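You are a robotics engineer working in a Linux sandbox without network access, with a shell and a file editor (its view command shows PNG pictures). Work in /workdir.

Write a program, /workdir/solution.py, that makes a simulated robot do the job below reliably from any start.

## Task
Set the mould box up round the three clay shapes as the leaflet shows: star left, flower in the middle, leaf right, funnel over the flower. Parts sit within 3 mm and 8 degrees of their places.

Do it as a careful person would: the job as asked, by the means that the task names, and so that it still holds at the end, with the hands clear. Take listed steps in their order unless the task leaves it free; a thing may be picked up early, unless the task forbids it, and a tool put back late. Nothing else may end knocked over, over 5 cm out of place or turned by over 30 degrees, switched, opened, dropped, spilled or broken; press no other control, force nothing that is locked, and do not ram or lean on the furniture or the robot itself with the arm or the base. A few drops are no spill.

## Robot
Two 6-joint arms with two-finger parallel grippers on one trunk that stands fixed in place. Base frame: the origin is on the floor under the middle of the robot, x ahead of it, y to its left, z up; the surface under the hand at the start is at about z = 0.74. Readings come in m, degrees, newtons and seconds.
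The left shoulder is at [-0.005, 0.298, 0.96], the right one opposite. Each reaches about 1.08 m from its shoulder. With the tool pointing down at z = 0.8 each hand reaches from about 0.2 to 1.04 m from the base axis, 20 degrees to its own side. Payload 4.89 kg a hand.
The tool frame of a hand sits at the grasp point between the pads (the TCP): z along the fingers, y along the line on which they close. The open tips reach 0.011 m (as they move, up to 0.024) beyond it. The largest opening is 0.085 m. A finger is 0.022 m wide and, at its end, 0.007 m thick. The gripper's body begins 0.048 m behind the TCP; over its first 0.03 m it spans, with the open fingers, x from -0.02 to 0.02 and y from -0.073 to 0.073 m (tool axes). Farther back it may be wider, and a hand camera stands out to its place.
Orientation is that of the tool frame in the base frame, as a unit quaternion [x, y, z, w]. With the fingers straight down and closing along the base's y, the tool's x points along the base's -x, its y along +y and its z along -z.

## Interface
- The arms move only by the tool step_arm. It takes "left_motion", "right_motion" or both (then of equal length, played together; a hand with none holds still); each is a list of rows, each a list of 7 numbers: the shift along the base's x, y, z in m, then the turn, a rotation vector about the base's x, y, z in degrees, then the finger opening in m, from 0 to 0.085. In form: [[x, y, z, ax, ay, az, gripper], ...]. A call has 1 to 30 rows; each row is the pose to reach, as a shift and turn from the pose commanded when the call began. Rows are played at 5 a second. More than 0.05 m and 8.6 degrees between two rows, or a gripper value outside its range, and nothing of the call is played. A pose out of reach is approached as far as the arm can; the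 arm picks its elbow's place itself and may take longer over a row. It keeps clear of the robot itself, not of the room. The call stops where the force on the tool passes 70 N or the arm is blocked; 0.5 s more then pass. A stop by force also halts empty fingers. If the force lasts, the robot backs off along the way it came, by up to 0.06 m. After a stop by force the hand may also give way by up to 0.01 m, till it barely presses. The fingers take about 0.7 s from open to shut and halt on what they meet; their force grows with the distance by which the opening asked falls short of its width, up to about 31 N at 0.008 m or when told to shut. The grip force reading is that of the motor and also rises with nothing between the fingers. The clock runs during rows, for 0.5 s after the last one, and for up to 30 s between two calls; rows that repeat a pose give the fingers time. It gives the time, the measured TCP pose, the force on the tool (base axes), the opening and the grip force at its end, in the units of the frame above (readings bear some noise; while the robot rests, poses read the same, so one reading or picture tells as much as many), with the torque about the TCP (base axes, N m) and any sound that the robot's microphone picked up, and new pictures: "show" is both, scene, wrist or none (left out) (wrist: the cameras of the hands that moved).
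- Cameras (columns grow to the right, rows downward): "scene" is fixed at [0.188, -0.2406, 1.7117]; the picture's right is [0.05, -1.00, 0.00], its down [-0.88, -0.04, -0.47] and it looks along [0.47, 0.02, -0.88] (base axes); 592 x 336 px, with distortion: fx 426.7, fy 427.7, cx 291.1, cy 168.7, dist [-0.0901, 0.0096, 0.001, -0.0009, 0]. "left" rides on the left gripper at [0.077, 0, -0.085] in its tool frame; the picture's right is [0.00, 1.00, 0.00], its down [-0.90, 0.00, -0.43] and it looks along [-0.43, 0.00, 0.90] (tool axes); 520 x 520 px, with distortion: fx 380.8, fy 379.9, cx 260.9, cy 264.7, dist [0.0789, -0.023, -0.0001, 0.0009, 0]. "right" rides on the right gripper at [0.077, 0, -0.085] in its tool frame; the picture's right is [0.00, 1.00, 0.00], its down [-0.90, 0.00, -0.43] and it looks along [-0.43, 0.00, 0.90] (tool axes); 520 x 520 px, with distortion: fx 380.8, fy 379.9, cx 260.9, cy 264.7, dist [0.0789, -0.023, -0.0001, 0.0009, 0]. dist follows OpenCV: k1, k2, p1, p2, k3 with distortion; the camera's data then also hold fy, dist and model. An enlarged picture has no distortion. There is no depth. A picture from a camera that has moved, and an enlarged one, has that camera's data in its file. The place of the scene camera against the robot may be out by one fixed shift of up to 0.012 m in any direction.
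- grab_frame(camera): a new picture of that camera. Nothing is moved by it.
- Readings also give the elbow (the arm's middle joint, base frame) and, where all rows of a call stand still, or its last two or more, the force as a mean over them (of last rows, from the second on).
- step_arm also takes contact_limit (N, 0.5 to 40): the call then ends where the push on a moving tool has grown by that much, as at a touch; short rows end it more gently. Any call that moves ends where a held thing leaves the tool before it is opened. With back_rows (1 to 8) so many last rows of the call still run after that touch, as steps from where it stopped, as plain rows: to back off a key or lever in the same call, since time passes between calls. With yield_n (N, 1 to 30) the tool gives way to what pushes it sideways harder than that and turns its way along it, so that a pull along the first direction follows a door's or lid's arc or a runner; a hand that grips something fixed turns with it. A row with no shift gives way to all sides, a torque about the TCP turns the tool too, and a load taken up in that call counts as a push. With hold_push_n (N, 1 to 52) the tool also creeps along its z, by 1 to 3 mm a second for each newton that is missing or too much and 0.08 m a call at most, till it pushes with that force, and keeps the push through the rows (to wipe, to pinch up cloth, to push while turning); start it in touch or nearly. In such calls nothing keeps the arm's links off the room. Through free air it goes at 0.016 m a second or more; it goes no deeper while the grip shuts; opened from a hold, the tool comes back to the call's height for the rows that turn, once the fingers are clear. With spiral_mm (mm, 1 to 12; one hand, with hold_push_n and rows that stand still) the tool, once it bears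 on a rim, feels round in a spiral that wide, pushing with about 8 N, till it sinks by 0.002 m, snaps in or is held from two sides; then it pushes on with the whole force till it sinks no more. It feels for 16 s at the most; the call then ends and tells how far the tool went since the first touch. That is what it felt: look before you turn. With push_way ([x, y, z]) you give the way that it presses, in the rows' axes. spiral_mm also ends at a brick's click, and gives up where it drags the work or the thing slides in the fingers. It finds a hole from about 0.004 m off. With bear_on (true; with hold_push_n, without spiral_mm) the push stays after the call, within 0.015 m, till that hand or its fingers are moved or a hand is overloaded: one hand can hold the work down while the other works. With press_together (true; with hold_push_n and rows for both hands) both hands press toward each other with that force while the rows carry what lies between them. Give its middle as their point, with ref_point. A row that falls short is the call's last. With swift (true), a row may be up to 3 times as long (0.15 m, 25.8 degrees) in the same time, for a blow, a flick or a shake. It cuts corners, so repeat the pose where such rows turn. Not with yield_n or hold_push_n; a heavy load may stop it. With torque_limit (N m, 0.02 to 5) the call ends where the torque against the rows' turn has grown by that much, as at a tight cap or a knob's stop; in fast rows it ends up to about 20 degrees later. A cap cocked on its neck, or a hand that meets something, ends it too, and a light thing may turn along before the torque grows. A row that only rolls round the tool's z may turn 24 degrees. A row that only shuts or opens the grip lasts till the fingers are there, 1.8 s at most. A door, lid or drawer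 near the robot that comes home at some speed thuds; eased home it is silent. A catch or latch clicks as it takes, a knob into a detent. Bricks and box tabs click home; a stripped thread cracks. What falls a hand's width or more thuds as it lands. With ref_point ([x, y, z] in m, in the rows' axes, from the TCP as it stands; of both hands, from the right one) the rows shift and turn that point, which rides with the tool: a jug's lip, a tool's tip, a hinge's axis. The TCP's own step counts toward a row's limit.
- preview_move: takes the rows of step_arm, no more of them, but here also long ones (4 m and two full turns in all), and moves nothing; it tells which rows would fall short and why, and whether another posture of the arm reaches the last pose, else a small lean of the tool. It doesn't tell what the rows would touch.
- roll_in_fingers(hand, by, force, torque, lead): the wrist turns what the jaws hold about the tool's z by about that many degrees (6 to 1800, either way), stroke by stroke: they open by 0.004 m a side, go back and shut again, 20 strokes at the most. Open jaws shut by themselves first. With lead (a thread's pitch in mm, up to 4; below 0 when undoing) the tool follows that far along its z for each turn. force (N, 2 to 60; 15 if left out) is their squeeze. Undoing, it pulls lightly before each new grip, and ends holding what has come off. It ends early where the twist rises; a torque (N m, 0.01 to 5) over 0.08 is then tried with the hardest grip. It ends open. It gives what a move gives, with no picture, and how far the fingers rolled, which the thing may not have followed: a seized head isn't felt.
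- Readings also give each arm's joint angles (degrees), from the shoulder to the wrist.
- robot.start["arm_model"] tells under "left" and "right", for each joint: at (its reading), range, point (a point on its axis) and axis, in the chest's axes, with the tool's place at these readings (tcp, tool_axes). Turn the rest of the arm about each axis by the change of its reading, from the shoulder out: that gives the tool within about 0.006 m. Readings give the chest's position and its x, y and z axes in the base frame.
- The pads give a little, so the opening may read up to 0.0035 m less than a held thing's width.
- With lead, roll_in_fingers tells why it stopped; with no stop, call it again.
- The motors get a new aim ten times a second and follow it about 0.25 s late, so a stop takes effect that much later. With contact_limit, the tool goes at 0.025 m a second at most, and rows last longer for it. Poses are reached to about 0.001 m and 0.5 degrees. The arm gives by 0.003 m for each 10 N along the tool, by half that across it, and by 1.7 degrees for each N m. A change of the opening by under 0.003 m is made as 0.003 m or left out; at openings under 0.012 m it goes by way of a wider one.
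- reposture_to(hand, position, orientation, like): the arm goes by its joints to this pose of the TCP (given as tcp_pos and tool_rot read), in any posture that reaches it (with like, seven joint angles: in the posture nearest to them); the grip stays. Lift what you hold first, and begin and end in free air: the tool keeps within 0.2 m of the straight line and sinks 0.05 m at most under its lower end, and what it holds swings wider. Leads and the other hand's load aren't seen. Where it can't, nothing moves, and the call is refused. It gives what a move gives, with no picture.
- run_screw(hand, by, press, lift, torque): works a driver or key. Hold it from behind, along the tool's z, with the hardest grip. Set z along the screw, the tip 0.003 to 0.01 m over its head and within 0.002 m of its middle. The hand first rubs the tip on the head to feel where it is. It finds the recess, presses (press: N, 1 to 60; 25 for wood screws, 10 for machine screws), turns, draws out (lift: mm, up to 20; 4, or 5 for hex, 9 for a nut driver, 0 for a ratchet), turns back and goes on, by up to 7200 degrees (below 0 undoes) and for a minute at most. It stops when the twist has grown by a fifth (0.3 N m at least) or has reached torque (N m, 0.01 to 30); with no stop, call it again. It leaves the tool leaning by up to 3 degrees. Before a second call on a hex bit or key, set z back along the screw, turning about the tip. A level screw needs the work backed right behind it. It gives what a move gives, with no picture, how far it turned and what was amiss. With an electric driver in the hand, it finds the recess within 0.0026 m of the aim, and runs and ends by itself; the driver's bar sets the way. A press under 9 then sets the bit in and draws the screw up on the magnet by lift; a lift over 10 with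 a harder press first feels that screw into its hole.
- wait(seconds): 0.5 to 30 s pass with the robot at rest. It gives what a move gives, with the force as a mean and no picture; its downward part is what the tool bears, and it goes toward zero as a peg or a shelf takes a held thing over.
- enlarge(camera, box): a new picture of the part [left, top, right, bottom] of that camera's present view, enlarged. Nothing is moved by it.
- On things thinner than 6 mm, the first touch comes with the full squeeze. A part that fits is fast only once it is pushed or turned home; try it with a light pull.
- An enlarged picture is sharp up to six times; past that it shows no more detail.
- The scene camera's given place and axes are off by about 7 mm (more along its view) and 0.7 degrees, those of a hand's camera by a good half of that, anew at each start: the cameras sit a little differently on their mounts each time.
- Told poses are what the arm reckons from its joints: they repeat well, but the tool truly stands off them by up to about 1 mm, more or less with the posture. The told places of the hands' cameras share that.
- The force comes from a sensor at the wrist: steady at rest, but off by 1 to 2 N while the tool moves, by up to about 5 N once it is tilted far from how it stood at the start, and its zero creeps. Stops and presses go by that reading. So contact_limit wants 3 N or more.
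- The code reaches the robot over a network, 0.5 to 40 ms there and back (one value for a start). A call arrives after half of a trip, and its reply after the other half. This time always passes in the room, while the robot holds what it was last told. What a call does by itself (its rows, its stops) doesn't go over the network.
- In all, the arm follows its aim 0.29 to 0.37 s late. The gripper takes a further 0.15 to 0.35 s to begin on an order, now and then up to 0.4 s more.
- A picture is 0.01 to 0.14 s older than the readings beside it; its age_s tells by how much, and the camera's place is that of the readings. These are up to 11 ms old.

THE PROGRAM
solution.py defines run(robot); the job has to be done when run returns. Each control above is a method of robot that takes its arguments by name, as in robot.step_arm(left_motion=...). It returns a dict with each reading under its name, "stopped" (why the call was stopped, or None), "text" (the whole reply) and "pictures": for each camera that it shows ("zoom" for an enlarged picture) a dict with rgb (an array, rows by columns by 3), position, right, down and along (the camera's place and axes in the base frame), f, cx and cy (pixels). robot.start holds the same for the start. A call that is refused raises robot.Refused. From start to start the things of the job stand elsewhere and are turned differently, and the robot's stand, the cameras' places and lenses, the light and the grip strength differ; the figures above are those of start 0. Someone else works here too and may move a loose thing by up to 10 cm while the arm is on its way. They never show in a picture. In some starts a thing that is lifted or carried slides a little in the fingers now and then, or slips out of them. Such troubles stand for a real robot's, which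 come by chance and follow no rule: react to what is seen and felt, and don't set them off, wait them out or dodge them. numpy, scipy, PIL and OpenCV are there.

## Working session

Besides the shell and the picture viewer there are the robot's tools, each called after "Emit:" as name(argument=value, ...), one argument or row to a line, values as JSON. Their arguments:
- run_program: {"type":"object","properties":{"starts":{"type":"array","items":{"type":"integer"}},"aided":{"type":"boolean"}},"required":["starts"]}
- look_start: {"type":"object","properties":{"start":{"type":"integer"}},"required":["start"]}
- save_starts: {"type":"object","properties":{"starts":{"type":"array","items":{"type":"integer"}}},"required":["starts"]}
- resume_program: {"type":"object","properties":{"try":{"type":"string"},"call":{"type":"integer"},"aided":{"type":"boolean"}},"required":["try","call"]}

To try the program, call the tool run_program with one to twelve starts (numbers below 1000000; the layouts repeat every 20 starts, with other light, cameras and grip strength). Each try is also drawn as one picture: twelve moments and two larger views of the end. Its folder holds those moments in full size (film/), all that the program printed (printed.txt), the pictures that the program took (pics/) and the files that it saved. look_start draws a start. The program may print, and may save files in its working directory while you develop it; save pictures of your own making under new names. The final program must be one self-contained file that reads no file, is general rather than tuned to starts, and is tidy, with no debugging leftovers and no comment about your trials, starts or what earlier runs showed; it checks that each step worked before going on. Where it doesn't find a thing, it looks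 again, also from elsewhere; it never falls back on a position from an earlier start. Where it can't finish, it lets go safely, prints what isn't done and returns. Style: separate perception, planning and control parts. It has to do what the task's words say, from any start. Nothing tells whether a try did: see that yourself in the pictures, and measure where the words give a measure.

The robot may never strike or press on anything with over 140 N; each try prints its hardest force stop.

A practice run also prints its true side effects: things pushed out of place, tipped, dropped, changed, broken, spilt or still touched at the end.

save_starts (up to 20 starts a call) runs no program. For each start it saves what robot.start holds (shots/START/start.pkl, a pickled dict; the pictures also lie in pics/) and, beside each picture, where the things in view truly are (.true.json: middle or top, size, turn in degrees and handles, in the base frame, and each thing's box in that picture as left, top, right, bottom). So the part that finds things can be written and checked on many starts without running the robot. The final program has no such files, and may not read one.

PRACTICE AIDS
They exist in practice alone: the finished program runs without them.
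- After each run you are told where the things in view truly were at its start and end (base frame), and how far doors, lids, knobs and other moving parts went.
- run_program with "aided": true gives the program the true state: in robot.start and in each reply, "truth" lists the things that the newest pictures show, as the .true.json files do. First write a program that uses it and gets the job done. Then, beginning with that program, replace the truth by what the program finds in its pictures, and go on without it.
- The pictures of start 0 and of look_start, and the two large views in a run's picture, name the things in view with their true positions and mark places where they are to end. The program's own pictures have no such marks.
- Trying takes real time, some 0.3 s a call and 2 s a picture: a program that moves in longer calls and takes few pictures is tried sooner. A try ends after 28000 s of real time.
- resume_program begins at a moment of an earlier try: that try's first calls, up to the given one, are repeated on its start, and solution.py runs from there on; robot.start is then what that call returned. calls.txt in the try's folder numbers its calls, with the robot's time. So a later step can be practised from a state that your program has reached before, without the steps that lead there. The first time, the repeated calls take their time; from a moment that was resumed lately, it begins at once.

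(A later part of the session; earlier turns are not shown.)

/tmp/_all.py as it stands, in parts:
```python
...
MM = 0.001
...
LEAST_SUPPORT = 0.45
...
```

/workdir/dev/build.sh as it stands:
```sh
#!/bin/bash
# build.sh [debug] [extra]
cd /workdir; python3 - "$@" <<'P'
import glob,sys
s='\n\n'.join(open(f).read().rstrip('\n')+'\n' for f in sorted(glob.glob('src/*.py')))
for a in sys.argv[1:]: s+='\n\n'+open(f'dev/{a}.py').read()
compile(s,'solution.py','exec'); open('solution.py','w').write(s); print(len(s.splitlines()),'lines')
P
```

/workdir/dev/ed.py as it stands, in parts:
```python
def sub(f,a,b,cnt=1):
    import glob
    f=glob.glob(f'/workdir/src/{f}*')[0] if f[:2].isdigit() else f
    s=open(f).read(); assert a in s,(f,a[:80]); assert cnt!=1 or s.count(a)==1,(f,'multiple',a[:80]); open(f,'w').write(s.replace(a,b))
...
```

```bash
cd /workdir; cat src/13_assembly.py
```

```text
# =============================================================================================
# Control: the assembly
# =============================================================================================

FEELING_OFFSETS = np.array([(0, 0), (0, 0), (1, 0), (-1, 0), (0, 1), (0, -1), (2, 0), (-2, 0)]) * 0.8 * MM
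ENGAGED = 4.5 * MM
MOST_TROUBLES = 14


class Assembler(Crew):
    def assemble(self):
        """Works through the leaflet, taking stock anew after every trouble."""
        kit_found, doubtful, troubles = False, True, 0
        while True:
            try:
                if not kit_found:
                    self.find_kit(troubles)
                kit_found = True
                if doubtful:
                    self.survey()
                doubtful = False
                step = self.open_step()
                if not step:
                    return self.final_check()
                self.advance(step)
            except Trouble as trouble:
                print("Trouble:", trouble)
                doubtful, troubles = True, troubles + 1
                if troubles > MOST_TROUBLES:
                    raise
                self.free_hands()

    def open_step(self):
        """The kinds that still have free seats in the first unfinished step of the leaflet."""
        steps = ([kind for kind in step if self.scene.free_seats(kind)] for step in LEAFLET_STEPS)
        return next(filter(None, steps), None)

    def advance(self, kinds):
        """Takes a close look at the next loose part of these kinds, or mounts it if it has had one.
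        All shapes get their look first, since that which the others would hinder most goes first."""
        scene = self.scene
        parts = sorted((part for part in scene.parts if part.kind in kinds and part.seat is None),
                       key=lambda part: (part.tries, part.middle[0]))
        if not parts:
            raise Trouble("not found: " + ", ".join(kind.name for kind in kinds))
        parts = parts if kinds[0] in SHAPES else parts[:1]
        for part in parts:
            if not part.measured:
                return self.measure(self.nearer_hand(part.middle), part)

        def hindrance(part):
            others = [(kind.solid, scene.base @ kind.places[0]) for kind in kinds if kind is not part.kind]
            transfer = TransferPlanner(scene, part, self.hands, others).with_one_hand(HANDOVER_COST + 8)
            return -(part.tries // 2), transfer.cost if transfer else np.inf, part.kind is LEAF

        return self.mount(max(parts, key=hindrance) if len(parts) > 1 else parts[0])

    def mount(self, part):
        part.tries, part.measured = part.tries + 1, False
        planner = TransferPlanner(self.scene, part, self.hands)
        transfer = planner.cheapest()
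        if transfer is None:
            hand, grip = planner.any_pick()
            self.pick(hand, part, grip)
            raise Trouble(f"no grip brings the {part.kind.name} from there into its place")
        self.pick(transfer.picker, part, transfer.pick_grip)
        if transfer.meeting is not None:
            self.hand_over(part, transfer)
        self.insert(transfer.placer, part, transfer)
        self.confirm(transfer.placer, part, transfer)
        print(f"The {part.kind.name} is in place.")

    def sight(self, hand, part, slack, hiders=()):
        """The part's fit in one enlarged picture from where the hand is."""
        picture = hand.look(part.middle, part.kind.solid.radius + 0.012)
        return fit_nearby(part.kind, part.pose, picture, slack, self.scene.hiders(part) + list(hiders))

    def take(self, hand, part, grip, slack, hiders=()):
        """Comes to the part, makes sure of its pose, and shuts the fingers on it."""
        hand.open(grip.width + PICK_ROOM)
        self.travel(hand, backed_off(part.pose @ grip.tool, HOVER))
        fit = self.sight(hand, part, slack, hiders)
        shift, angle = pose_gap(part.kind, fit.pose, part.pose)
        if fit.support < (LEAST_SUPPORT - 0.1) * fit.in_sight or shift > 5 * MM or angle > 10:
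            raise Trouble(f"the {part.kind.name} is no longer where it was")
        part.pose = fit.pose
        tool = part.pose @ grip.tool
        if hand.creep(backed_off(tool, 12 * MM), 4 * MM) or hand.creep(tool, 2 * MM):
            hand.move(backed_off(hand.aim, HOVER), stride=0.01)
            raise Trouble(f"the {hand.side} hand met something on its way to the {part.kind.name}")
        hand.shut_on(part, grip)

    def pick(self, hand, part, grip):
        self.take(hand, part, grip, np.r_[[0.7 * MM] * 3, np.radians([0.7] * 3)])
        hand.move(shifted(hand.aim, 0.02 * UP), stride=5 * MM)

    def hand_over(self, part, transfer):
        giver, taker = transfer.picker, transfer.placer
        self.travel(giver, transfer.meeting @ inverse(giver.held))
        self.measure_load(giver)
        part.pose = giver.pose @ giver.held
        hiders = [(gripper_at(giver.opening), giver.pose)]
        taker.open(transfer.place_grip.width + PICK_ROOM)
        self.travel(taker, backed_off(part.pose @ transfer.place_grip.tool, 3 * HOVER))
        self.take(taker, part, transfer.place_grip, np.r_[[1.5 * MM] * 3, np.radians([3] * 3)], hiders)
        giver.open(giver.width + PICK_ROOM)
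        giver.move(backed_off(giver.aim, 3 * HOVER), stride=0.012)

    def measure_load(self, hand):
        """Finds how the part lies between the fingers, also where it has slid."""
        part = hand.load
        part.pose = hand.pose @ hand.held
        picture = hand.look(part.middle, part.kind.solid.radius + 0.008)
        fit = fit_in_hand(part.kind, part.pose, picture, self.scene.hiders(part))
        if fit.support < (LEAST_SUPPORT + 0.1) * fit.in_sight:
            raise Trouble(f"the {part.kind.name} does not lie in the fingers as it was taken")
        part.pose, hand.held = fit.pose, inverse(hand.pose) @ fit.pose

    def measure_seat(self, hand, target):
        """Looks at the base past the held part; returns the pose that the part has to come to."""
        part, scene = hand.load, self.scene
        part.pose = hand.pose @ hand.held
        pictures = [hand.look((scene.base @ target)[:3, 3], 0.1)]
        if not self.refit_base(pictures, BASE_DRIFT, 6 * MM):
            raise Trouble("the base is no longer where it was")
        goal = scene.base @ target
        if part.kind in (SHORT_WALL, CLIP, BRIDGE):
            goal = shifted(goal, seat_shift(scene, goal, pictures))
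        tool, obstacles = goal @ inverse(hand.held), self.obstacles(hand)
        if obstacles.gap(gripper_at(hand.opening), tool, 1 * MM) < -1.5 * MM or reach_cost(hand, obstacles, tool) == np.inf:
            raise Trouble(f"the {part.kind.name} has shifted in the fingers too far to be set in")
        return goal

    def insert(self, hand, part, transfer):
        """Lowers the part into its seat by touch, feeling round it where it lands on the rim."""
        def tool_at(height, offset=np.zeros(3)):
            return shifted(goal, UP * height + offset) @ inverse(hand.held)

        entry = part.kind.entry
        goal = self.scene.base @ transfer.target
        self.travel(hand, tool_at(entry + HOVER))
        self.measure_load(hand)
        goal = self.measure_seat(hand, transfer.target)
        hand.move(tool_at(entry + 16 * MM))
        height = entry
        for ahead, aside in FEELING_OFFSETS:
            hand.creep(tool_at(height + 7 * MM), 3 * MM, 2 * TOUCH)
            self.measure_load(hand)
            goal = self.measure_seat(hand, transfer.target)
            facing_way = unit((hand.pose @ hand.camera.mount)[:3, 2] * (1, 1, 0))
            offset = ahead * facing_way + aside * np.cross(UP, facing_way)
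            hand.creep(tool_at(height + 2.5 * MM, offset), 1.5 * MM)
            hand.creep(tool_at(0, offset), 1.2 * MM)
            height = min((hand.pose @ hand.held)[2, 3] - goal[2, 3], entry)
            if height < min(entry, GROOVE_DEPTH * MM) - ENGAGED:
                break
            hand.move(shifted(hand.aim, 11 * MM * UP), stride=4 * MM)
        else:
            raise Trouble(f"the {part.kind.name} does not go into its place")
        hand.open(hand.width + RELEASE_ROOM)
        part.pose = goal
        hand.move(backed_off(hand.aim, HOVER), stride=8 * MM)

    def confirm(self, hand, part, transfer):
        """Checks that the part sits in its seat, from close by if the first look leaves doubt."""
        scene, kind = self.scene, part.kind
        self.refit_base([hand.look(part.middle, 0.1)], BASE_DRIFT, 4 * MM)
        part.pose = scene.base @ transfer.target
        fit = self.sight(hand, part, np.r_[0.7 * MM, 0.7 * MM, 4 * MM, np.radians([4, 4, 4])])
        if fit.support > LEAST_SUPPORT * fit.in_sight and scene.sits(kind, fit.pose, transfer.seat):
            scene.settle(part)
        else:
            self.measure(hand, part)
        if part.seat is None:
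            shift, angle = scene.seat_error(kind, part.pose, transfer.seat)
            raise Trouble(f"the {kind.name} sits {shift / MM:.1f} mm and {angle:.0f} degrees off its place")

    def final_check(self):
        """Looks at the finished mould from all round, to see that every part still sits."""
        middle, pictures = self.scene.base[:3, 3] + 0.03 * UP, []
        for turn, slant in ((0, 35), (80, 25), (-80, 25), (0, 8)):
            pictures += self.view(self.right, middle, 0.28, turn, (slant, slant + 10), 0.11)
        self.refit_base(pictures, LEVEL, 4 * MM)
        recheck_parts(self.scene, pictures)
        if self.open_step():
            raise Trouble("out of place again: " + ", ".join(self.undone()))

    def put_down(self, hand):
        """Sets the held part down, upright if it can be, on the nearest free spot."""
        part, obstacles = hand.load, self.obstacles(hand)
        pose = hand.pose @ hand.held
        upright = nudged(pose, np.r_[0, 0, 0, unit(np.cross(pose[:3, 2], UP)) * np.radians(tilt_of(pose))])
        if tilt_of(upright @ inverse(hand.held)) > 180 - 45:
            pose = upright
        below = apply(pose, part.kind.solid.corners)[:, 2].min() - pose[2, 3]
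        spots = [apply(self.scene.board, [x, y, -BOARD_HEIGHT]) for x in (-0.22, -0.28) for y in np.arange(-0.3, 0.31, 0.05)]
        for spot in sorted(spots, key=lambda spot: np.linalg.norm(spot - pose[:3, 3])):
            tool = rigid(pose[:3, :3], spot - below * UP) @ inverse(hand.held)
            above = shifted(tool, 0.02 * UP)
            others = Obstacles(self.scene.part_solids(part))
            if others.gap(gripper_at(WIDEST), tool, 0.02) >= 0.02 and others.gap(part.kind.solid, tool @ hand.held, 0.03) >= 0.03:
                if obstacles.joints_for(hand.kinematics, above) is not None:
                    self.travel(hand, above)
                    hand.creep(shifted(tool, -8 * MM * UP), 1.5 * MM)
                    break
        part.pose = hand.pose @ hand.held
        hand.open(hand.width + PICK_ROOM)
        hand.move(backed_off(hand.aim, HOVER), stride=0.01)

    def free_hands(self):
        """Puts down whatever is still held, and takes both hands out of the way."""
        for hand in sorted(self.hands, key=lambda hand: bool(hand.load)):
            try:
                if hand.load and hand.width > hand.opening - 3.5 * MM:
                    self.put_down(hand)
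            except Trouble as trouble:
                print("Trouble:", trouble)
            if hand.load:
                hand.open(hand.opening + PICK_ROOM)
            try:
                self.park(hand)
            except Trouble as trouble:
                print("Trouble:", trouble)
                hand.play(hand.rows_through([shifted(hand.aim, 0.1 * UP)], 0.02))

    def undone(self):
        counts = {kind: len(self.scene.free_seats(kind) if self.scene else kind.places) for kind in KINDS}
        return [f"{count} x {kind.name}" for kind, count in counts.items() if count]


def run(robot):
    assembler = Assembler(robot)
    try:
        assembler.assemble()
    except (Trouble, robot.Refused) as trouble:
        print("Giving up:", trouble)
        assembler.free_hands()
    undone = assembler.undone()
    print("Not in place: " + ", ".join(undone) if undone else "The mould box is set up.")
```

```bash
cd /workdir; cat src/11_hand.py src/05_fitting.py
```

```text
# =============================================================================================
# Control: one arm with its gripper and camera
# =============================================================================================

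TOUCH = 4.5     # N


class Hand:
    def __init__(self, robot, side):
        self.robot, self.side = robot, side
        self.kinematics = Kinematics(robot.start, side)
        self.camera = Camera(robot.start, side)
        self.reading = robot.start
        self.aim, self.opening = self.pose, min(WIDEST, self.width)
        self.load = self.held = None        # the part in the fingers, and its pose in the tool frame
        self.rest = rigid(TOOL_DOWN, (0.42, 0.55 if side == "left" else -0.55, 1.07))

    @property
    def pose(self):
        rotation = Rotation.from_quat(self.reading[self.side + "_tool_rot"]).as_matrix()
        return rigid(rotation, self.reading[self.side + "_tcp_pos"])

    @property
    def joints(self):
        return np.array(self.reading[self.side + "_joint angles"], float)[self.kinematics.used]

    @property
    def width(self):
        return float(self.reading[self.side + "_width"])

    def heading_to(self, point):
        """The direction (degrees) in which the arm points when it reaches for the point."""
        x, y, _ = point - self.kinematics.points[0]
        return float(np.degrees(np.arctan2(y, x)))

    def play(self, poses, **options):
        """Plays poses as rows; returns why the robot stopped early, or None."""
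        poses = list(poses)
        while poses:
            count = 1
            while count < min(30, len(poses)) and angle_between(self.aim, poses[count]) < 160:
                count += 1
            order = 0.0 if self.load else self.opening
            rows = [np.r_[pose[:3, 3] - self.aim[:3, 3], turn_between(self.aim, pose), order].tolist()
                    for pose in poses[:count]]
            self.reading = self.robot.step_arm(**{self.side + "_motion": rows}, **options)
            self.aim, poses = poses[count - 1], poses[count:]
            if self.reading["stopped"]:
                self.aim = self.pose
                return self.reading["stopped"]
        return None

    def rows_through(self, goals, stride):
        poses, last = [], self.aim
        for goal in goals:
            count = int(np.ceil(max(distance(last, goal) / stride, angle_between(last, goal) / 8.2, 1e-6)))
            poses += [between(last, goal, (k + 1) / count) for k in range(count)]
            last = goal
        return poses

    def move(self, *goals, stride=0.03):
        """Goes along straight lines through the goals in free air, easing into the last one."""
        poses = [self.aim] + self.rows_through(goals, stride)
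        stopped = self.play(poses[1:-1] + [between(*poses[-2:], 0.8), poses[-1], poses[-1]])
        if self.load and self.width < self.opening - 3.5 * MM:
            raise Trouble(f"the {self.load.kind.name} has left the {self.side} hand")
        if stopped:
            raise Trouble(f"the {self.side} hand was stopped: {stopped}")
        shortfall = distance(self.pose, self.aim) + 2 * MM * angle_between(self.pose, self.aim)
        if shortfall > 5 * MM:
            self.aim = self.pose
        if shortfall > 20 * MM:
            raise Trouble(f"the {self.side} hand fell short of its goal")

    def creep(self, goal, stride=2.5 * MM, limit=TOUCH):
        """Goes slowly from where the tool reads to the goal; returns whether it touched on the way."""
        self.aim = self.pose
        stopped = self.play(self.rows_through([goal], stride) + [goal], contact_limit=limit)
        if self.load and self.width < self.opening - 3.5 * MM:
            raise Trouble(f"the {self.load.kind.name} has left the {self.side} hand")
        return bool(stopped)

    def open(self, opening):
        """Lets go of what is held and sets the fingers to that opening."""
        if self.load or abs(opening - self.width) > 2 * MM:
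            self.load, self.held, self.opening = None, None, float(min(opening, WIDEST))
            self.play([self.aim] * 4)

    def shut_on(self, part, grip):
        """Takes hold of the part; its width between the fingers tells whether that worked."""
        self.load, self.held = part, inverse(grip.tool)
        self.play([self.aim] * 5)
        self.opening = self.width
        if abs(self.width - grip.width) > 3 * MM:
            message = f"the fingers shut to {self.width / MM:.1f} mm on a {part.kind.name} of {grip.width / MM:.1f} mm"
            self.open(max(self.width, grip.width) + PICK_ROOM)
            raise Trouble(message)

    def look(self, point=None, half_width=None):
        """The whole view, or an enlargement that shows half_width round the point."""
        camera = self.camera
        if point is None:
            data = self.robot.grab_frame(camera=self.side)["pictures"][self.side]
        else:
            local = apply(inverse(self.pose @ camera.mount), point)
            local[2] = max(local[2], 0.03)
            half = np.clip(camera.f * half_width / local[2], camera.size.min() / 12, camera.size.min() / 2 - 6)
            middle = np.clip(local[:2] / local[2] * camera.f + camera.centre, half, camera.size - half)
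            box = [int(value) for value in np.r_[middle - half, middle + half]]
            data = self.robot.enlarge(camera=self.side, box=box)["pictures"]["zoom"]
        return Picture(data, camera, self.pose[:3, 3], self.width)
# =============================================================================================
# Perception: fitting the edges of a solid to pictures
# =============================================================================================

FREE = np.r_[[20 * MM] * 3, np.radians([30, 30, 30])]
NEARBY = np.r_[[3 * MM] * 3, np.radians([8, 8, 8])]
LEVEL = np.r_[20 * MM, 20 * MM, 0.2 * MM, np.radians([0.03, 0.03, 20])]
BASE_DRIFT = np.r_[4 * MM, 4 * MM, 0.3 * MM, np.radians([0.03, 0.03, 3])]
COARSE_TO_FINE = np.array([4, 2.5, 1.5, 1, 0.7]) * MM
CLEAR_CONTRAST = 0.07


@dataclass
class Fit:
    pose: np.ndarray
    support: float      # the share of the edges in view that the pictures bear out
    seen: int           # how many edge points are in view
    in_sight: float     # the most support there could be; under 1 where other things hide much of it


def hidden(points, eye, hiders):
    """Which points the (solid, pose) pairs hide from the eye."""
    covered = np.zeros(len(points), bool)
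    if len(points):
        middle = points.mean(0)
        spread, ray = np.linalg.norm(points - middle, axis=1).max(), unit(eye - middle)
        for solid, pose in hiders:
            offset, back = apply(pose, solid.centre) - middle, inverse(pose)
            if np.linalg.norm(offset - ray * max(offset @ ray, 0)) < spread + solid.radius:
                covered |= solid.hides(apply(back, points), apply(back, eye), -0.3 * MM)
    return covered


class Edges:
    """The edge points of a solid that a picture should show, and the contrasts found near them."""

    def __init__(self, solid, pose, picture, hiders, reach):
        camera = picture.pose
        eye = camera[:3, 3]
        index, contour = solid.visible_edges(apply(inverse(pose), eye))
        points = apply(pose, solid.points[index])
        tangents = solid.tangents[index] @ pose[:3, :3].T
        keep = picture.holds(picture.project(points))
        if solid is not OPEN_PADS:
            keep &= ~picture.behind_fingers(points)
        keep &= np.abs(np.sum(tangents * unit(points - eye), 1)) < 0.97
        self.unhidden_weight = np.where(contour, 1.0, 0.5)[keep].sum()
        keep[keep] = ~hidden(points[keep], eye, hiders)
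        self.index, self.points, self.weight = index[keep], points[keep], np.where(contour, 1.0, 0.5)[keep]
        self.pixel = picture.pixel_size(apply(pose, solid.centre))
        self.pixels = picture.project(self.points)
        along = unit(picture.project(self.points + 0.1 * MM * tangents[keep]) - self.pixels)
        normals = np.c_[-along[:, 1], along[:, 0]]
        local = apply(inverse(camera), self.points)
        slope = np.c_[normals, -np.sum(normals * local[:, :2], 1) / local[:, 2]]
        self.gradient = slope @ camera[:3, :3].T * (picture.f * self.pixel / local[:, 2:])
        self.offsets = self.strengths = np.zeros((0, 3))
        if len(self.points):
            self._find_contrasts(picture, along, normals, max(reach / self.pixel, 2.5))

    def _find_contrasts(self, picture, along, normals, reach):
        """Keeps the three best steps in colour along each point's normal."""
        sigma = max(0.8, reach / 9, 0.07 * MM / self.pixel)
        stride = sigma * 0.7
        steps = np.arange(-np.ceil(reach / stride) - 2, np.ceil(reach / stride) + 3) * stride
        line = self.pixels[:, None] + normals[:, None] * steps[:, None]
        image = picture.blurred(sigma)
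        profile = sum(sample(image, line + k * 2 * sigma * along[:, None]) for k in (-1, 0, 1)) / 3
        change = np.linalg.norm(profile[:, 2:] - profile[:, :-2], axis=2)
        before, middle, after = change[:, :-2], change[:, 1:-1], change[:, 2:]
        contrast = middle / (profile[:, 2:-2].mean(2) + 40)
        peaks = np.where((middle >= before) & (middle > after), contrast, 0)
        best = np.argsort(-peaks, axis=1)[:, :3]
        fine = 0.5 * (before - after) / np.minimum(before - 2 * middle + after, -1e-6)
        self.offsets = np.take_along_axis(steps[2:-2] + stride * np.clip(fine, -1, 1), best, 1) * self.pixel
        self.strengths = np.clip(np.take_along_axis(peaks, best, 1) / CLEAR_CONTRAST - 0.25, 0, 1)

    def jacobian(self, pivot):
        return np.c_[self.gradient, np.cross(self.points - pivot, self.gradient)]

    def match(self, moved, spread):
        """The offset of the likeliest contrast for each point and its weight in a fit."""
        spread = max(spread, 0.8 * self.pixel)
        weights = self.strengths / (1 + ((self.offsets - moved[:, None]) / spread) ** 2) ** 2
        best = weights.argmax(1)[:, None]
        noise = max(0.15 * MM, 0.4 * self.pixel) * np.sqrt(max(1.0, len(moved) / 40))
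        return (np.take_along_axis(self.offsets, best, 1)[:, 0],
                np.take_along_axis(weights, best, 1)[:, 0] * self.weight / noise ** 2)

    def borne_out(self):
        tolerance = max(0.45 * MM, 0.9 * self.pixel)
        return np.max(self.strengths * np.exp(-(self.offsets / tolerance) ** 4), 1, initial=0)


def solve_step(edges, jacobians, stiffness, pull, reach):
    """Robust least squares over the edges, with a prior of that stiffness that pulls the step."""
    step = np.zeros(len(pull))
    for spread in reach * np.array([0.9, 0.6, 0.4, 0.3]):
        matrix, vector = stiffness.copy(), stiffness @ pull
        for found, jacobian in zip(edges, jacobians):
            if len(jacobian):
                offsets, weights = found.match(jacobian @ step, spread)
                matrix += jacobian.T @ (jacobian * weights[:, None])
                vector += jacobian.T @ (weights * offsets)
        step = np.linalg.solve(matrix, vector)
    return step


def judge(solid, pose, pictures, hiders=()):
    edges = [Edges(solid, pose, picture, hiders, 1 * MM) for picture in pictures]
    weights = np.concatenate([found.weight for found in edges])
    borne_out = np.concatenate([found.borne_out() for found in edges])
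    expected = max(weights.sum(), 0.5 * sum(found.unhidden_weight for found in edges), 10)
    return Fit(pose, float(weights @ borne_out / expected), len(weights), float(weights.sum() / expected))


def fit_pose(solid, pose, pictures, slack=FREE, hiders=(), reaches=COARSE_TO_FINE, expected=None, axes=None):
    """Moves a solid from a nearby pose onto the edges that the pictures show.

    slack is the doubt about the expected pose, along and about the given axes; hiders are
    (solid, pose) pairs that may be in front of it."""
    expected = pose if expected is None else expected
    frame = np.kron(np.eye(2), np.eye(3) if axes is None else axes)
    stiffness = frame @ np.diag(1 / slack ** 2) @ frame.T
    for reach in reaches:
        edges = [Edges(solid, pose, picture, hiders, reach) for picture in pictures]
        pull = np.r_[expected[:3, 3] - pose[:3, 3], np.radians(turn_between(pose, expected))]
        jacobians = [found.jacobian(pose[:3, 3]) for found in edges]
        pose = nudged(pose, solve_step(edges, jacobians, stiffness, pull, reach))
    return judge(solid, pose, pictures, hiders)


def fit_mount(camera, base, pictures, whole_view):
    """Moves the camera's mount and the base from nearby poses until the pictures show the base,
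    and the whole view shows the open fingers, where they should be. Returns the base's fit."""
    slack = np.r_[[10 * MM] * 3, np.radians([0.02, 0.02, 5]), [5 * MM] * 3, np.radians([0.4] * 3)]
    for reach in np.array([9, 7, 5, 4, 3, 2, 1.5, 1, 1, 1]) * MM:
        edges = [Edges(BASE, base, picture, (), reach) for picture in pictures]
        edges.append(Edges(OPEN_PADS, whole_view.tool, whole_view, (), reach))
        edges[-1].weight *= 3
        jacobians = [np.c_[found.jacobian(base[:3, 3]) * (picture is not whole_view),
                           -found.jacobian(picture.pose[:3, 3]) @ np.kron(np.eye(2), picture.tool[:3, :3])]
                     for found, picture in zip(edges, pictures + [whole_view])]
        pull = np.r_[np.zeros(3), np.cross(base[:3, 2], UP), (camera.told_mount - camera.mount)[:3, 3],
                     np.radians(turn_between(camera.mount, camera.told_mount))]
        step = solve_step(edges, jacobians, np.diag(1 / slack ** 2), pull, reach)
        base, camera.mount = nudged(base, step[:6]), nudged(camera.mount, step[6:])
    return judge(BASE, base, pictures)


def calibrate(camera, base, pictures, whole_view):
    """Gives the camera the mount that fits best, searching all round the told one; returns the base's fit."""
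    results = []
    for shift in np.vstack([np.zeros(3), np.eye(3), -np.eye(3)]) * 5 * MM:
        camera.mount = shifted(camera.told_mount, shift)
        fit = fit_mount(camera, base, pictures, whole_view)
        results.append((fit.support + 0.5 * judge(OPEN_PADS, whole_view.tool, [whole_view]).support, camera.mount, fit))
    _, camera.mount, fit = max(results, key=lambda result: result[0])
    return fit
```

```bash
cd /workdir; cat src/08_scene.py; cat dev/debug.py; cat dev/brief.py
```

```text
# =============================================================================================
# Perception: what stands where
# =============================================================================================

COLOURS = ("blue", "pink", "orange", "brown", "pale")
LEAST_SUPPORT = 0.45


@dataclass(eq=False)
class Part:
    kind: Kind
    pose: np.ndarray
    seat: int = None        # the index of the place that it sits in
    measured: bool = False  # whether its pose was found from close by
    tries: int = 0

    @property
    def middle(self):
        return apply(self.pose, self.kind.solid.centre)


@dataclass
class Scene:
    board: np.ndarray
    base: np.ndarray
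    clutter: list = field(default_factory=list)
    parts: list = field(default_factory=list)
    unknown: list = field(default_factory=list)     # room that parts not yet found may take up

    def move_base(self, pose):
        pose = flat_pose(*pose[:3, 3], yaw_of(pose))
        for part in self.parts:
            if part.seat is not None:
                part.pose = pose @ inverse(self.base) @ part.pose
        self.base = pose

    def hiders(self, *without):
        """The (solid, pose) pairs of the kit, without the given parts."""
        return [(BOARD, self.board), (BASE, self.base)] + self.part_solids(*without)

    def part_solids(self, *without):
        return [(part.kind.solid, part.pose) for part in self.parts if part not in without]

    def surroundings(self):
        return [(BEHIND_BOARD, self.board)] + [(heap, np.eye(4)) for heap in self.clutter]

    def solids(self, *without):
        return self.hiders(*without) + self.surroundings() + self.unknown + [(TABLE, self.board)]

    def missing(self, kind):
        return len(kind.places) - sum(part.kind is kind for part in self.parts)

    def free_seats(self, kind):
        taken = [part.seat for part in self.parts if part.kind is kind]
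        return [seat for seat in range(len(kind.places)) if seat not in taken]

    def holds(self, point):
        """Whether a known part is at that point."""
        return any(solid.depth(apply(inverse(pose), point)) < 5 * MM for solid, pose in self.part_solids())

    def seat_error(self, kind, pose, seat):
        """How far (m, degrees) a part in that pose is from sitting in the seat."""
        turns = [turn + extra for turn in kind.turns for extra in (0,) + kind.look_alikes]
        return pose_gap(kind, pose, self.base @ kind.places[seat], turns)

    def sits(self, kind, pose, seat, leniency=1.0):
        shift, angle = self.seat_error(kind, pose, seat)
        return shift < 1.6 * MM * leniency and angle < 4.5 * leniency

    def settle(self, part):
        """Notes that the part is in place if it sits in a free seat."""
        for seat in self.free_seats(part.kind):
            if self.sits(part.kind, part.pose, seat, 1.3):
                part.pose, part.seat = self.base @ part.kind.places[seat], seat


def best_pictures(point, pictures, hiders, count=3):
    """The pictures that show the point largest, and from different sides."""
    left = [picture for picture in pictures if picture.holds(picture.project(point), 15)
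            and not picture.behind_fingers(point[None], 6 * MM)[0]
            and not hidden(point[None] + 5 * MM * UP, picture.pose[:3, 3], hiders)[0]]
    chosen = []

    def cost(picture):
        alike = max([unit(picture.pose[:3, 3] - point) @ unit(other.pose[:3, 3] - point) for other in chosen] + [0.8])
        return picture.pixel_size(point) * (1 + 4 * (alike - 0.8))

    while left and len(chosen) < count:
        chosen.append(min(left, key=cost))
        left.remove(chosen[-1])
    return chosen


def recheck_parts(scene, pictures):
    """Forgets the loose parts that are no longer where they were, and marks the seated ones that
    seem to have shifted as loose, so that they get a closer look."""
    for part in list(scene.parts):
        hiders = scene.hiders(part)
        views = best_pictures(part.middle, pictures, [], 4)
        if not views:
            continue
        fit = fit_pose(part.kind.solid, part.pose, views, NEARBY, hiders, COARSE_TO_FINE[1:])
        gone = fit.seen > 30 and fit.support < LEAST_SUPPORT * fit.in_sight - 0.1
        part.measured = False
        if part.seat is None:
            if gone:
                scene.parts.remove(part)
        elif fit.in_sight > 0.9:
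            in_seat = fit_pose(part.kind.solid, part.pose, views, NEARBY / 8, hiders, COARSE_TO_FINE[3:])
            if gone or fit.support > in_seat.support + 0.1 and not scene.sits(part.kind, fit.pose, part.seat, 1.6):
                part.seat = None


def find_walls_in_rack(scene, pictures):
    slack = np.r_[1 * MM, 10 * MM, 1 * MM, np.radians([2, 2, 1])]
    for slot in RACK_SLOTS:
        pose = scene.board @ slot
        views = best_pictures(pose[:3, 3] + 0.05 * UP, pictures, scene.hiders(), 4)
        if views and not any(part.kind in WALLS and distance(part.pose, pose) < 0.025 for part in scene.parts):
            fit, kind = max(((fit_pose(kind.solid, pose, views, slack, scene.hiders(), COARSE_TO_FINE[1:]), kind)
                             for kind in WALLS), key=lambda pair: pair[0].support)
            if fit.support > LEAST_SUPPORT and scene.missing(kind):
                scene.parts.append(Part(kind, fit.pose))


def colour_share(scene, kind, pose, pictures):
    """How much of the part's outline has its colour in the pictures."""
    shown = [colours_of(picture).of_part(kind.colour, scene.board, scene.base)
             [outline_mask(picture, kind.solid, pose) & colours_of(picture).free] for picture in pictures]
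    return float(np.mean([pixels.sum() / max(len(pixels), 1) for pixels in shown]))


def rests(scene, kind, pose):
    """Whether a part in that pose would lie on something, sunk into it by no more than its peg."""
    return -13 * MM < Obstacles(scene.hiders() + [(TABLE, scene.board)]).gap(kind.solid, pose, 0.01) < 5 * MM


def identify(scene, colour, sightings):
    """Adds the missing parts of that colour that fit best at the (spot, pictures) sightings."""
    found = []
    for (spot, views), kind in itertools.product(sightings, KINDS):
        if len(views) > 1 and kind.colour == colour and scene.missing(kind):
            fit = search_pose(kind, spot, views, scene.hiders())
            if rests(scene, kind, fit.pose):
                found.append((fit.support * min(1, colour_share(scene, kind, fit.pose, views) / 0.4), Part(kind, fit.pose)))
    for score, part in sorted(found, key=lambda pair: -pair[0]):
        if score > LEAST_SUPPORT and scene.missing(part.kind) and not scene.holds(part.middle):
            scene.parts.append(part)


def unexplained_spots(scene, colour, pictures):
    """Spots of a colour of which parts are missing, where no known part is."""
    if not any(scene.missing(kind) for kind in KINDS if kind.colour == colour):
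        return []
    known = scene.surroundings() + scene.part_solids() + [(LABEL_SOLID, scene.base)]
    return [spot for spot in find_spots(colour, pictures, scene.board, scene.base, known) if not scene.holds(spot)][:6]


def take_stock(scene, pictures):
    """Brings the scene's list of parts up to date with pictures of the whole board."""
    recheck_parts(scene, pictures)
    find_walls_in_rack(scene, pictures)
    for colour in COLOURS:
        spots = unexplained_spots(scene, colour, pictures)
        identify(scene, colour, [(spot, best_pictures(spot, pictures, scene.hiders())) for spot in spots])


def turn_peg_by_slot(scene, part):
    """Where the part stands in a slot, gives its peg the slot's direction; returns whether it does."""
    for slot in [scene.board @ slot for slot in SHAPE_SLOTS] + [scene.base @ kind.places[0] for kind in SHAPES]:
        for turn in (0,) + part.kind.look_alikes:
            pose = part.pose @ flat_pose(0, 0, 0, turn)
            shift, angle = pose_gap(part.kind, pose, slot)
            if shift < 5 * MM and angle < 12:
                part.pose = pose
                return True
    return False


def turn_peg_by_sight(scene, part, pictures):
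    """Gives the part's peg the direction that the pictures show; returns whether they show it clearly."""
    poses = [part.pose @ flat_pose(0, 0, 0, turn) for turn in (0,) + part.kind.look_alikes]
    slack = np.r_[[0.3 * MM] * 3, np.radians([0.5, 0.5, 1])]
    fits = [fit_pose(PEG_SOLID, pose, pictures, slack, scene.hiders(part) + [(part.kind.solid, pose)], [1 * MM] * 2)
            for pose in poses]
    scores = np.array([(fit.support + 0.03) / (fit.in_sight + 0.08) for fit in fits])
    part.pose = poses[scores.argmax()]
    return fits[scores.argmax()].seen > 24 and scores.max() > max(0.6, np.sort(scores)[-2] + 0.2)


def seat_shift(scene, target, pictures):
    """How far the tops of the walls that a part has to meet stand off their places."""
    slack = np.r_[0.2 * MM, 0.5 * MM, 0.1 * MM, np.radians([1, 0.1, 0.3])]
    shifts = collections.defaultdict(list)
    for wall in scene.parts:
        if wall.kind in WALLS and wall.seat is not None:
            pose, corner = scene.base @ wall.kind.places[wall.seat], wall.kind.solid.corners.max(0)
            along, across, _ = apply(inverse(pose), target[:3, 3])
            top = np.array([np.clip(along, -corner[0], corner[0]), 0, corner[2]])
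            if np.hypot(along - top[0], across) < 45 * MM:
                fit = fit_pose(wall.kind.solid, pose, pictures, slack, scene.hiders(wall), COARSE_TO_FINE[2:],
                               axes=pose[:3, :3])
                if fit.support > LEAST_SUPPORT * fit.in_sight:
                    shifts[wall.kind].append(pose[:3, 1] * ((apply(fit.pose, top) - apply(pose, top)) @ pose[:3, 1]))
    return sum((np.mean(values, axis=0) for values in shifts.values()), np.zeros(3))
# ---- development recorder (never part of the final file)
import pickle as _pk, time as _tm, traceback as _tb
class _Stream:
    n=0
    def __init__(s,name,mode): s.f=open(name,mode); s.b='b' in mode
    def __len__(s): return s.n
    def append(s,x):
        s.n+=1
        if s.b: _pk.dump(x,s.f)
        else: s.f.write(x+'\n')
        s.f.flush()
_LOG=_Stream('log.txt','w'); _PICS=_Stream('pics.pkl','wb'); _ST={'t':0,'where':[]}
def _say(*a): _LOG.append(f"[{_ST['t']:.0f}s cpu{_tm.process_time():.0f}] "+' '.join(str(x) for x in a))
np.set_printoptions(suppress=True,precision=2,linewidth=200)
def _pp(p): return f"{(p[:3,3]*1e3).round(1)} t{tilt_of(p):.1f} y{yaw_of(p):.1f}"
def _wrap(cls,name,after=None):
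    f=getattr(cls,name)
    def g(self,*a,**k):
        _ST['where'].append(name)
        try:
            r=f(self,*a,**k)
            if after: after(self,r,*a,**k)
            return r
        except Trouble as e:
            if not getattr(e,'seen',0): e.seen=1; _say('TROUBLE in','/'.join(_ST['where']),e)
            raise
        finally: _ST['where'].pop()
    setattr(cls,name,g)
_look=Hand.look
def _look2(self,*a):
    p=_look(self,*a); p.n=len(_PICS); sc=_ST['A'].scene
    _PICS.append(dict(where='/'.join(_ST['where']),side=self.side,jpg=cv2.imencode('.png',p.rgb)[1],tool=p.tool,f=p.f,centre=p.centre,opening=p.opening,truth=_ST.get('truth'),held=self.held,load=self.load and self.load.kind.name,
      scene=sc and dict(clutter=[h.pieces for h in sc.clutter],board=sc.board.copy(),base=sc.base.copy(),parts=[(q.kind.name,q.pose.copy(),q.seat) for q in sc.parts]),call=_ST.get('n')))
    return p
Hand.look=_look2
_FITS=[]
_fp=fit_pose; _sp=search_pose
def _name(s): return next((k.name for k in KINDS if k.solid is s),{id(BASE):'base',id(BOARD):'board',id(PEG_SOLID):'peg'}.get(id(s),'base'))
def fit_pose(solid,pose,pictures,*a,**k):
    r=_fp(solid,pose,pictures,*a,**k)
    if not _ST.get('quiet'):
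        _FITS.append((_name(solid),[p.n for p in pictures],pose,r.pose))
        _say('   fit',len(_FITS)-1,_name(solid),'pics',[p.n for p in pictures],f'sup {r.support:.2f}/{r.in_sight:.2f} n{r.seen} d',((apply(r.pose,solid.centre)-apply(pose,solid.centre))*1e3).round(1),turn_between(pose,r.pose).round(1))
    return r
def search_pose(kind,spot,pictures,*a,**k):
    _ST['quiet']=1; r=_sp(kind,spot,pictures,*a,**k); _ST['quiet']=0; _FITS.append((kind.name,[p.n for p in pictures],r.pose,r.pose))
    _say('   search',len(_FITS)-1,kind.name,(spot*1e3).round(),'pics',[p.n for p in pictures],f'sup {r.support:.2f}/{r.in_sight:.2f}',_pp(r.pose)); return r
_wrap(Crew,'find_kit',lambda s,r,a:_say('kit base',_pp(s.scene.base),'board',_pp(s.scene.board)))
_wrap(Crew,'survey',lambda s,r:_say('survey',[(p.kind.name,p.seat,*(p.middle*1e3).round().astype(int).tolist(),round(tilt_of(p.pose))) for p in s.scene.parts],'missing',[k.name for k in KINDS if s.scene.missing(k)]))
_wrap(Crew,'measure',lambda s,r,h,p:_say('measured',h.side,p.kind.name,(p.middle*1e3).round(1),_pp(p.pose)))
_wrap(TransferPlanner,'cheapest',lambda s,r:_say('PLAN',s.kind.name,r and f"cost {r.cost:.1f} {r.picker.side}->{r.placer.side} w {r.pick_grip.width*1e3:.0f}/{r.place_grip.width*1e3:.0f} gripcost {r.pick_grip.cost:.1f} tilt {180-tilt_of(s.part.pose@r.pick_grip.tool):.0f}/{180-tilt_of(r.place_grip.tool):.0f} seat {r.seat} tcp {(r.place_grip.tool[:3,3]*1e3).round(1)}"))
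_wrap(Hand,'creep',lambda s,r,g,*a:_say('  creep','TOUCH' if r else '','err',((s.pose[:3,3]-g[:3,3])*1e3).round(2),f"{angle_between(s.pose,g):.2f}",'F',np.round(s.reading[s.side+'_ft_force'],1),'call',_ST['n']))
_wrap(Hand,'shut_on',lambda s,r,p,g:_say(' shut',f'{s.width*1e3:.1f} vs {g.width*1e3:.1f}'))
for _n in('take','hand_over','measure_load','measure_seat','insert','confirm','final_check','put_down','mount','advance','free_hands'): _wrap(Assembler,_n,(lambda n:lambda s,r,*a,**k:_say('done',n,'call',_ST['n']) if n in('insert','mount','hand_over','put_down','final_check') else None)(_n))
_init=Assembler.__init__
def _init2(s,r): _ST['A']=s; _init(s,r)
Assembler.__init__=_init2
_run=run
def run(robot):
    class Spy:
        start=robot.start; Refused=robot.Refused
        def __getattr__(s,n):
            def f(**k):
                r=getattr(robot,n)(**k); _ST['n']=_ST.get('n',0)+1; _ST['t']=r.get('time',_ST['t'])
                if 'truth' in r and r.get('pictures'): _ST['truth']=r['truth']
                if r.get('stopped') and 'contact_limit' not in k: _say('STOPPED',r['stopped'],'call',_ST['n'])
                if r.get('stopped') and 'contact_limit' in k: _say('  stop:',str(r['stopped'])[:70])
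                for line in r.get('text','').splitlines():
                    if 'sound' in line or 'heard' in line or 'short' in line: _say('TEXT',line[:200])
                return r
            return f
    try: _run(Spy())
    except Exception: _say(_tb.format_exc()); print(_tb.format_exc()[-900:])
    A=_ST['A']; import resource; _say('end maxrss MB',resource.getrusage(resource.RUSAGE_SELF).ru_maxrss//1024)
    _pk.dump(dict(start={k:v for k,v in robot.start.items() if k!='text'},fits=_FITS,mounts={h.side:h.camera.mount for h in A.hands}),open('rec.pkl','wb'))
import sys,re
# one line per part: plan, touches, confirm fit
for f in sys.argv[1:]:
    L=open(f'/workdir/runs/{f}/log.txt').read().splitlines(); print('==',f,L[-1][:16]); cur=''; last=''; minsup=1
    for k,l in enumerate(L):
        b=re.sub(r'^\[.*?\] *','',l)
        if b.startswith('PLAN'): cur=re.sub(r' gripcost| seat.*|PLAN |cost ','',b).replace('right','R').replace('left','L')
        elif b.startswith('shut'): cur+=' |'+b.split()[1]
        elif b.startswith('creep') and ('TOUCH' in b or abs(float(re.findall(r'F \[(.*?)\]',b)[0].split()[2]))>2.5):
            e=re.findall(r'\[(.*?)\]',b); cur+=f" {'T' if 'TOUCH' in b else 'f'}{float(e[0].split()[2]):.1f}({','.join(f'{float(x):.0f}' for x in e[1].split())})"
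        elif b.startswith('fit'): last=re.sub(r'fit \d+ .*? sup ','',b); last=re.sub(r' +',' ',last)
        elif b.startswith('done mount'): print(' ',cur,'=>',last); cur=''
        elif re.match('TROUBLE|STOPPED|TEXT|Traceback',b): print('  !!',cur,l[:170]); cur=''
```

```bash
cd /workdir/dev; cat ed.py; python3 - <<'P'
from ed import *
sub('13','''        if fit.support < (LEAST_SUPPORT - 0.1) * fit.in_sight or shift > 5 * MM or angle > 10:
''','''        moved = shift > 3 * MM + 3 * slack[0] or angle > 8 + 3 * np.degrees(slack[3])
        if moved or fit.support < (LEAST_SUPPORT - 0.1) * fit.in_sight:
''')
P
cat ../src/06_search.py; ./build.sh debug
```

```text
def sub(f,a,b,cnt=1):
    import glob
    f=glob.glob(f'/workdir/src/{f}*')[0] if f[:2].isdigit() else f
    s=open(f).read(); assert a in s,(f,a[:80]); assert cnt!=1 or s.count(a)==1,(f,'multiple',a[:80]); open(f,'w').write(s.replace(a,b))
def cut(f,start,end,new):
    "replace from start up to (not including) end; end None = end of file"
    import glob
    f=glob.glob(f'/workdir/src/{f}*')[0] if f[:2].isdigit() else f
    s=open(f).read(); i=s.index(start); j=len(s) if end is None else s.index(end,i+1); open(f,'w').write(s[:i]+new+s[j:])
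# =============================================================================================
# Perception: finding the pose of a part that may lie any way up
# =============================================================================================

TEMPLATE_RADIUS, TEMPLATE_SHIFT, EDGE_BINS = 18, 13, 8
TEMPLATE_SIZE = 2 * (TEMPLATE_RADIUS + 2) + 1


def viewing_span(kind):
    return 0.16 + 1.7 * kind.solid.radius


def facing(direction):
    """Axes whose z lies along the direction."""
    z = unit(direction)
    x = unit(np.cross(np.eye(3)[np.argmin(np.abs(z))], z))
    return np.stack([x, np.cross(z, x), z], 1)


def edge_bins(directions):
    return np.round(np.arctan2(directions[..., 1], directions[..., 0]) / np.pi * EDGE_BINS).astype(int) % EDGE_BINS


class Templates:
    """A part's visible edges from all round, as a sparse matrix to correlate with an EdgeField."""

    def __init__(self, kind, count=330, rolls=32):
        solid, span = kind.solid, viewing_span(kind)
        z = 1 - 2 * (np.arange(count) + 0.5) / count
        angle = np.arange(count) * np.pi * (3 - np.sqrt(5))
        directions = np.c_[np.sqrt(1 - z * z)[:, None] * np.c_[np.cos(angle), np.sin(angle)], z]
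        self.directions = np.vstack([directions, UP, -UP])
        self.visible = []
        for direction in self.directions:
            index, contour = solid.visible_edges(solid.centre + span * direction)
            foreshortening = np.linalg.norm(np.cross(solid.tangents[index], direction), axis=1)
            length = np.cumsum(np.where(contour, 1.0, 0.5) * foreshortening)
            self.visible.append(index[np.searchsorted(length, (np.arange(70) + 0.5) / 70 * length[-1])])
        sector = max(2 * np.pi / len(kind.turns), 0.5)
        distinct = np.flatnonzero(np.r_[angle % (2 * np.pi) <= sector, True, True])
        turns = np.array([spin("z", roll) for roll in np.arange(rolls) * 360 / rolls])
        rotations, cells = [], []
        for k in distinct:
            rotation = turns @ facing(-self.directions[k]).T
            points = (solid.points[self.visible[k]] - solid.centre) @ rotation.transpose(0, 2, 1)
            flat = points[..., :2] * span / (span + points[..., 2:]) * TEMPLATE_RADIUS / solid.radius
            column, row = np.moveaxis(np.round(flat).astype(int) + TEMPLATE_SIZE // 2, -1, 0)
            bins = edge_bins(solid.tangents[self.visible[k]] @ rotation.transpose(0, 2, 1))
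            rotations.append(rotation)
            cells.append((bins * TEMPLATE_SIZE + row) * TEMPLATE_SIZE + column)
        self.rotations, cells = np.concatenate(rotations), np.concatenate(cells)
        self.matrix = csr_matrix((np.full(cells.size, 1 / cells.shape[1], np.float32), cells.ravel(),
                                  np.arange(0, cells.size + 1, cells.shape[1])),
                                 shape=(len(cells), EDGE_BINS * TEMPLATE_SIZE ** 2))


templates_of = functools.lru_cache(maxsize=None)(Templates)


class EdgeField:
    """How near each pixel round a spot lies to an edge of each direction, looking straight at it."""

    def __init__(self, picture, spot, radius):
        self.eye = picture.pose[:3, 3]
        self.axes, self.span = facing(spot - self.eye), np.linalg.norm(spot - self.eye)
        self.f = TEMPLATE_RADIUS * self.span / radius
        self.half = TEMPLATE_SIZE // 2 + TEMPLATE_SHIFT
        steps = np.arange(-2 * self.half, 2 * self.half + 1) / (2 * self.f)
        rays = np.stack(np.broadcast_arrays(steps[None, :], steps[:, None], 1.0), -1) @ self.axes.T
        points = self.eye + rays * self.span
        pixels = picture.project(points)
        patch = sample(picture.blurred(max(0.6, 0.3 * picture.f / self.f)), pixels)
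        right, down = (cv2.Sobel(patch, cv2.CV_32F, *order) / 4 for order in ((1, 0), (0, 1)))
        changes = np.array([np.linalg.norm(down * np.cos(a) - right * np.sin(a), axis=2)
                            for a in np.arange(EDGE_BINS) * np.pi / EDGE_BINS])
        strongest = changes.max(0) + 1e-6
        ridge = (strongest / cv2.dilate(strongest, np.ones((5, 5)))) ** 2
        strength = np.clip(strongest / (patch.mean(2) + 40) / (2 * CLEAR_CONTRAST) - 0.2, 0, 1) * ridge
        strength *= picture.holds(pixels)
        self.maps = np.array([cv2.GaussianBlur(cv2.dilate(layer, np.ones((4, 4))), (0, 0), 1.6)[::2, ::2]
                              for layer in (strength * (changes / strongest) ** 5).astype(np.float32)])

    def best_matches(self, templates, count):
        """Rotations and lines of sight of the templates that match best."""
        windows = np.lib.stride_tricks.sliding_window_view(self.maps, (TEMPLATE_SIZE,) * 2, (1, 2))
        scores = templates.matrix @ windows.transpose(0, 3, 4, 1, 2).reshape(templates.matrix.shape[1], -1)
        for k in np.argsort(-scores.max(1))[:count]:
            row, column = np.array(np.unravel_index(scores[k].argmax(), windows.shape[1:3])) - TEMPLATE_SHIFT
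            yield self.axes @ templates.rotations[k], self.axes @ [column / self.f, row / self.f, 1]

    def score(self, kind, rotation, centres):
        """How well the part, turned like that, matches with its middle at each of the centres."""
        solid, templates = kind.solid, templates_of(kind)
        index = templates.visible[np.argmax(templates.directions @ (rotation.T @ (self.eye - centres.mean(0))))]
        points = (centres[:, None] + (solid.points[index] - solid.centre) @ rotation.T - self.eye) @ self.axes
        cells = np.round(points[..., :2] / points[..., 2:] * self.f).astype(int) + self.half
        column, row = np.moveaxis(np.clip(cells, 0, 2 * self.half), -1, 0)
        return self.maps[edge_bins(solid.tangents[index] @ rotation.T @ self.axes), row, column].mean(1)

    def likeliest(self, kind, pose, shifts):
        """The score and the pose of the best match among shifts of the pose; short ones are preferred."""
        scores = self.score(kind, pose[:3, :3], apply(pose, kind.solid.centre) + shifts)
        scores -= 3 * np.linalg.norm(shifts, axis=1)
        return scores.max(), shifted(pose, shifts[scores.argmax()])


def pose_gap(kind, first, second, turns=None):
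    """Shift and angle between two poses of a part, counting its symmetry."""
    shift = np.linalg.norm(apply(first, kind.solid.centre) - apply(second, kind.solid.centre))
    if len(kind.turns) > 2:
        return shift, tilt_of(inverse(first) @ second)
    return shift, min(angle_between(first, second @ flat_pose(0, 0, 0, turn)) for turn in turns or kind.turns)


def search_pose(kind, spot, pictures, hiders=(), tries=14):
    """The best fit of the part, in any attitude, near the spot."""
    solid = kind.solid
    fields = [EdgeField(picture, spot, solid.radius) for picture in pictures]
    guesses = []
    for own in fields:
        depths = own.span + np.linspace(-1, 1, 25) * max(0.8 * solid.radius, 18 * MM)
        for rotation, ray in own.best_matches(templates_of(kind), 150):
            centres = own.eye + depths[:, None] * ray
            scores = sum(field.score(kind, rotation, centres) for field in fields)
            scores -= 0.02 * np.abs(np.linspace(-1, 1, len(depths)))
            guesses.append((scores.max(), rigid(rotation, centres[scores.argmax()] - rotation @ solid.centre)))
    all_turns = [turn + extra for turn in kind.turns for extra in (0,) + kind.look_alikes]
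    tried, fits = [], []
    for _, pose in sorted(guesses, key=lambda guess: -guess[0]):
        gaps = (pose_gap(kind, pose, other, all_turns) for other in tried)
        if not any(shift < 0.2 * solid.radius and angle < 17 for shift, angle in gaps):
            tried.append(pose)
            reaches = np.r_[0.16, 0.11, 0.07] * solid.radius + 0.5 * MM
            fits.append(fit_pose(solid, pose, pictures, hiders=hiders, reaches=np.r_[reaches, 1.2 * MM]))
            if len(tried) == tries:
                break
    best = sorted(fits, key=lambda fit: -fit.support)[:3]
    variants = [fit.pose for fit in best] + [best[0].pose @ flat_pose(0, 0, 0, turn) for turn in kind.look_alikes]
    return max((fit_pose(solid, pose, pictures, hiders=hiders, reaches=COARSE_TO_FINE[1:]) for pose in variants),
               key=lambda fit: fit.support)


def fit_nearby(kind, pose, picture, slack, hiders):
    """The fit of a part that is turned much as in that pose, but may stand a few mm off it."""
    shifts = np.array(list(itertools.product(range(-5, 6), repeat=3))) * MM
    _, moved = EdgeField(picture, apply(pose, kind.solid.centre), kind.solid.radius).likeliest(kind, pose, shifts)
    unturned = fit_pose(kind.solid, moved, [picture], slack * np.repeat([1, 0.01], 3), hiders, expected=pose).pose
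    fits = [fit_pose(kind.solid, start, [picture], slack, hiders, reaches, expected=pose)
            for start, reaches in ((pose, COARSE_TO_FINE), (unturned, COARSE_TO_FINE[2:]))]
    return max(fits, key=lambda fit: fit.support - pose_gap(kind, fit.pose, pose)[1] / 100)


def fit_in_hand(kind, pose, picture, hiders):
    """The fit of a held part, which may have slid and turned between the pads from that pose."""
    solid, axes = kind.solid, picture.tool[:3, :3]
    firm = np.r_[0.8 * MM, 0.4 * MM, 0.6 * MM, np.radians([0.6, 2.5, 2])]
    loose = np.r_[4 * MM, 0.4 * MM, 4 * MM, np.radians([1, 15, 8])]
    fit = fit_pose(solid, pose, [picture], firm, hiders, COARSE_TO_FINE[1:], axes=axes)
    if fit.support > 0.9 * fit.in_sight:
        return fit
    middle = apply(pose, solid.centre)
    edges, guesses = EdgeField(picture, middle, solid.radius), []
    slides = np.array([(x, 0, z) for x in range(-14, 15) for z in range(-14, 19)]) * MM @ axes.T
    for angle in range(-40, 41, 8):
        rotation = spin(axes[:, 1], angle) @ pose[:3, :3]
        score, guess = edges.likeliest(kind, rigid(rotation, middle - rotation @ solid.centre), slides)
        guesses.append((score - abs(angle) / 1000, guess))
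    starts = [pose] + [guess for _, guess in sorted(guesses, key=lambda guess: -guess[0])[:5]]
    slid = max((fit_pose(solid, start, [picture], loose, hiders, axes=axes) for start in starts),
               key=lambda fit: fit.support)
    return slid if slid.support > fit.support + 0.07 else fit
2196 lines
```

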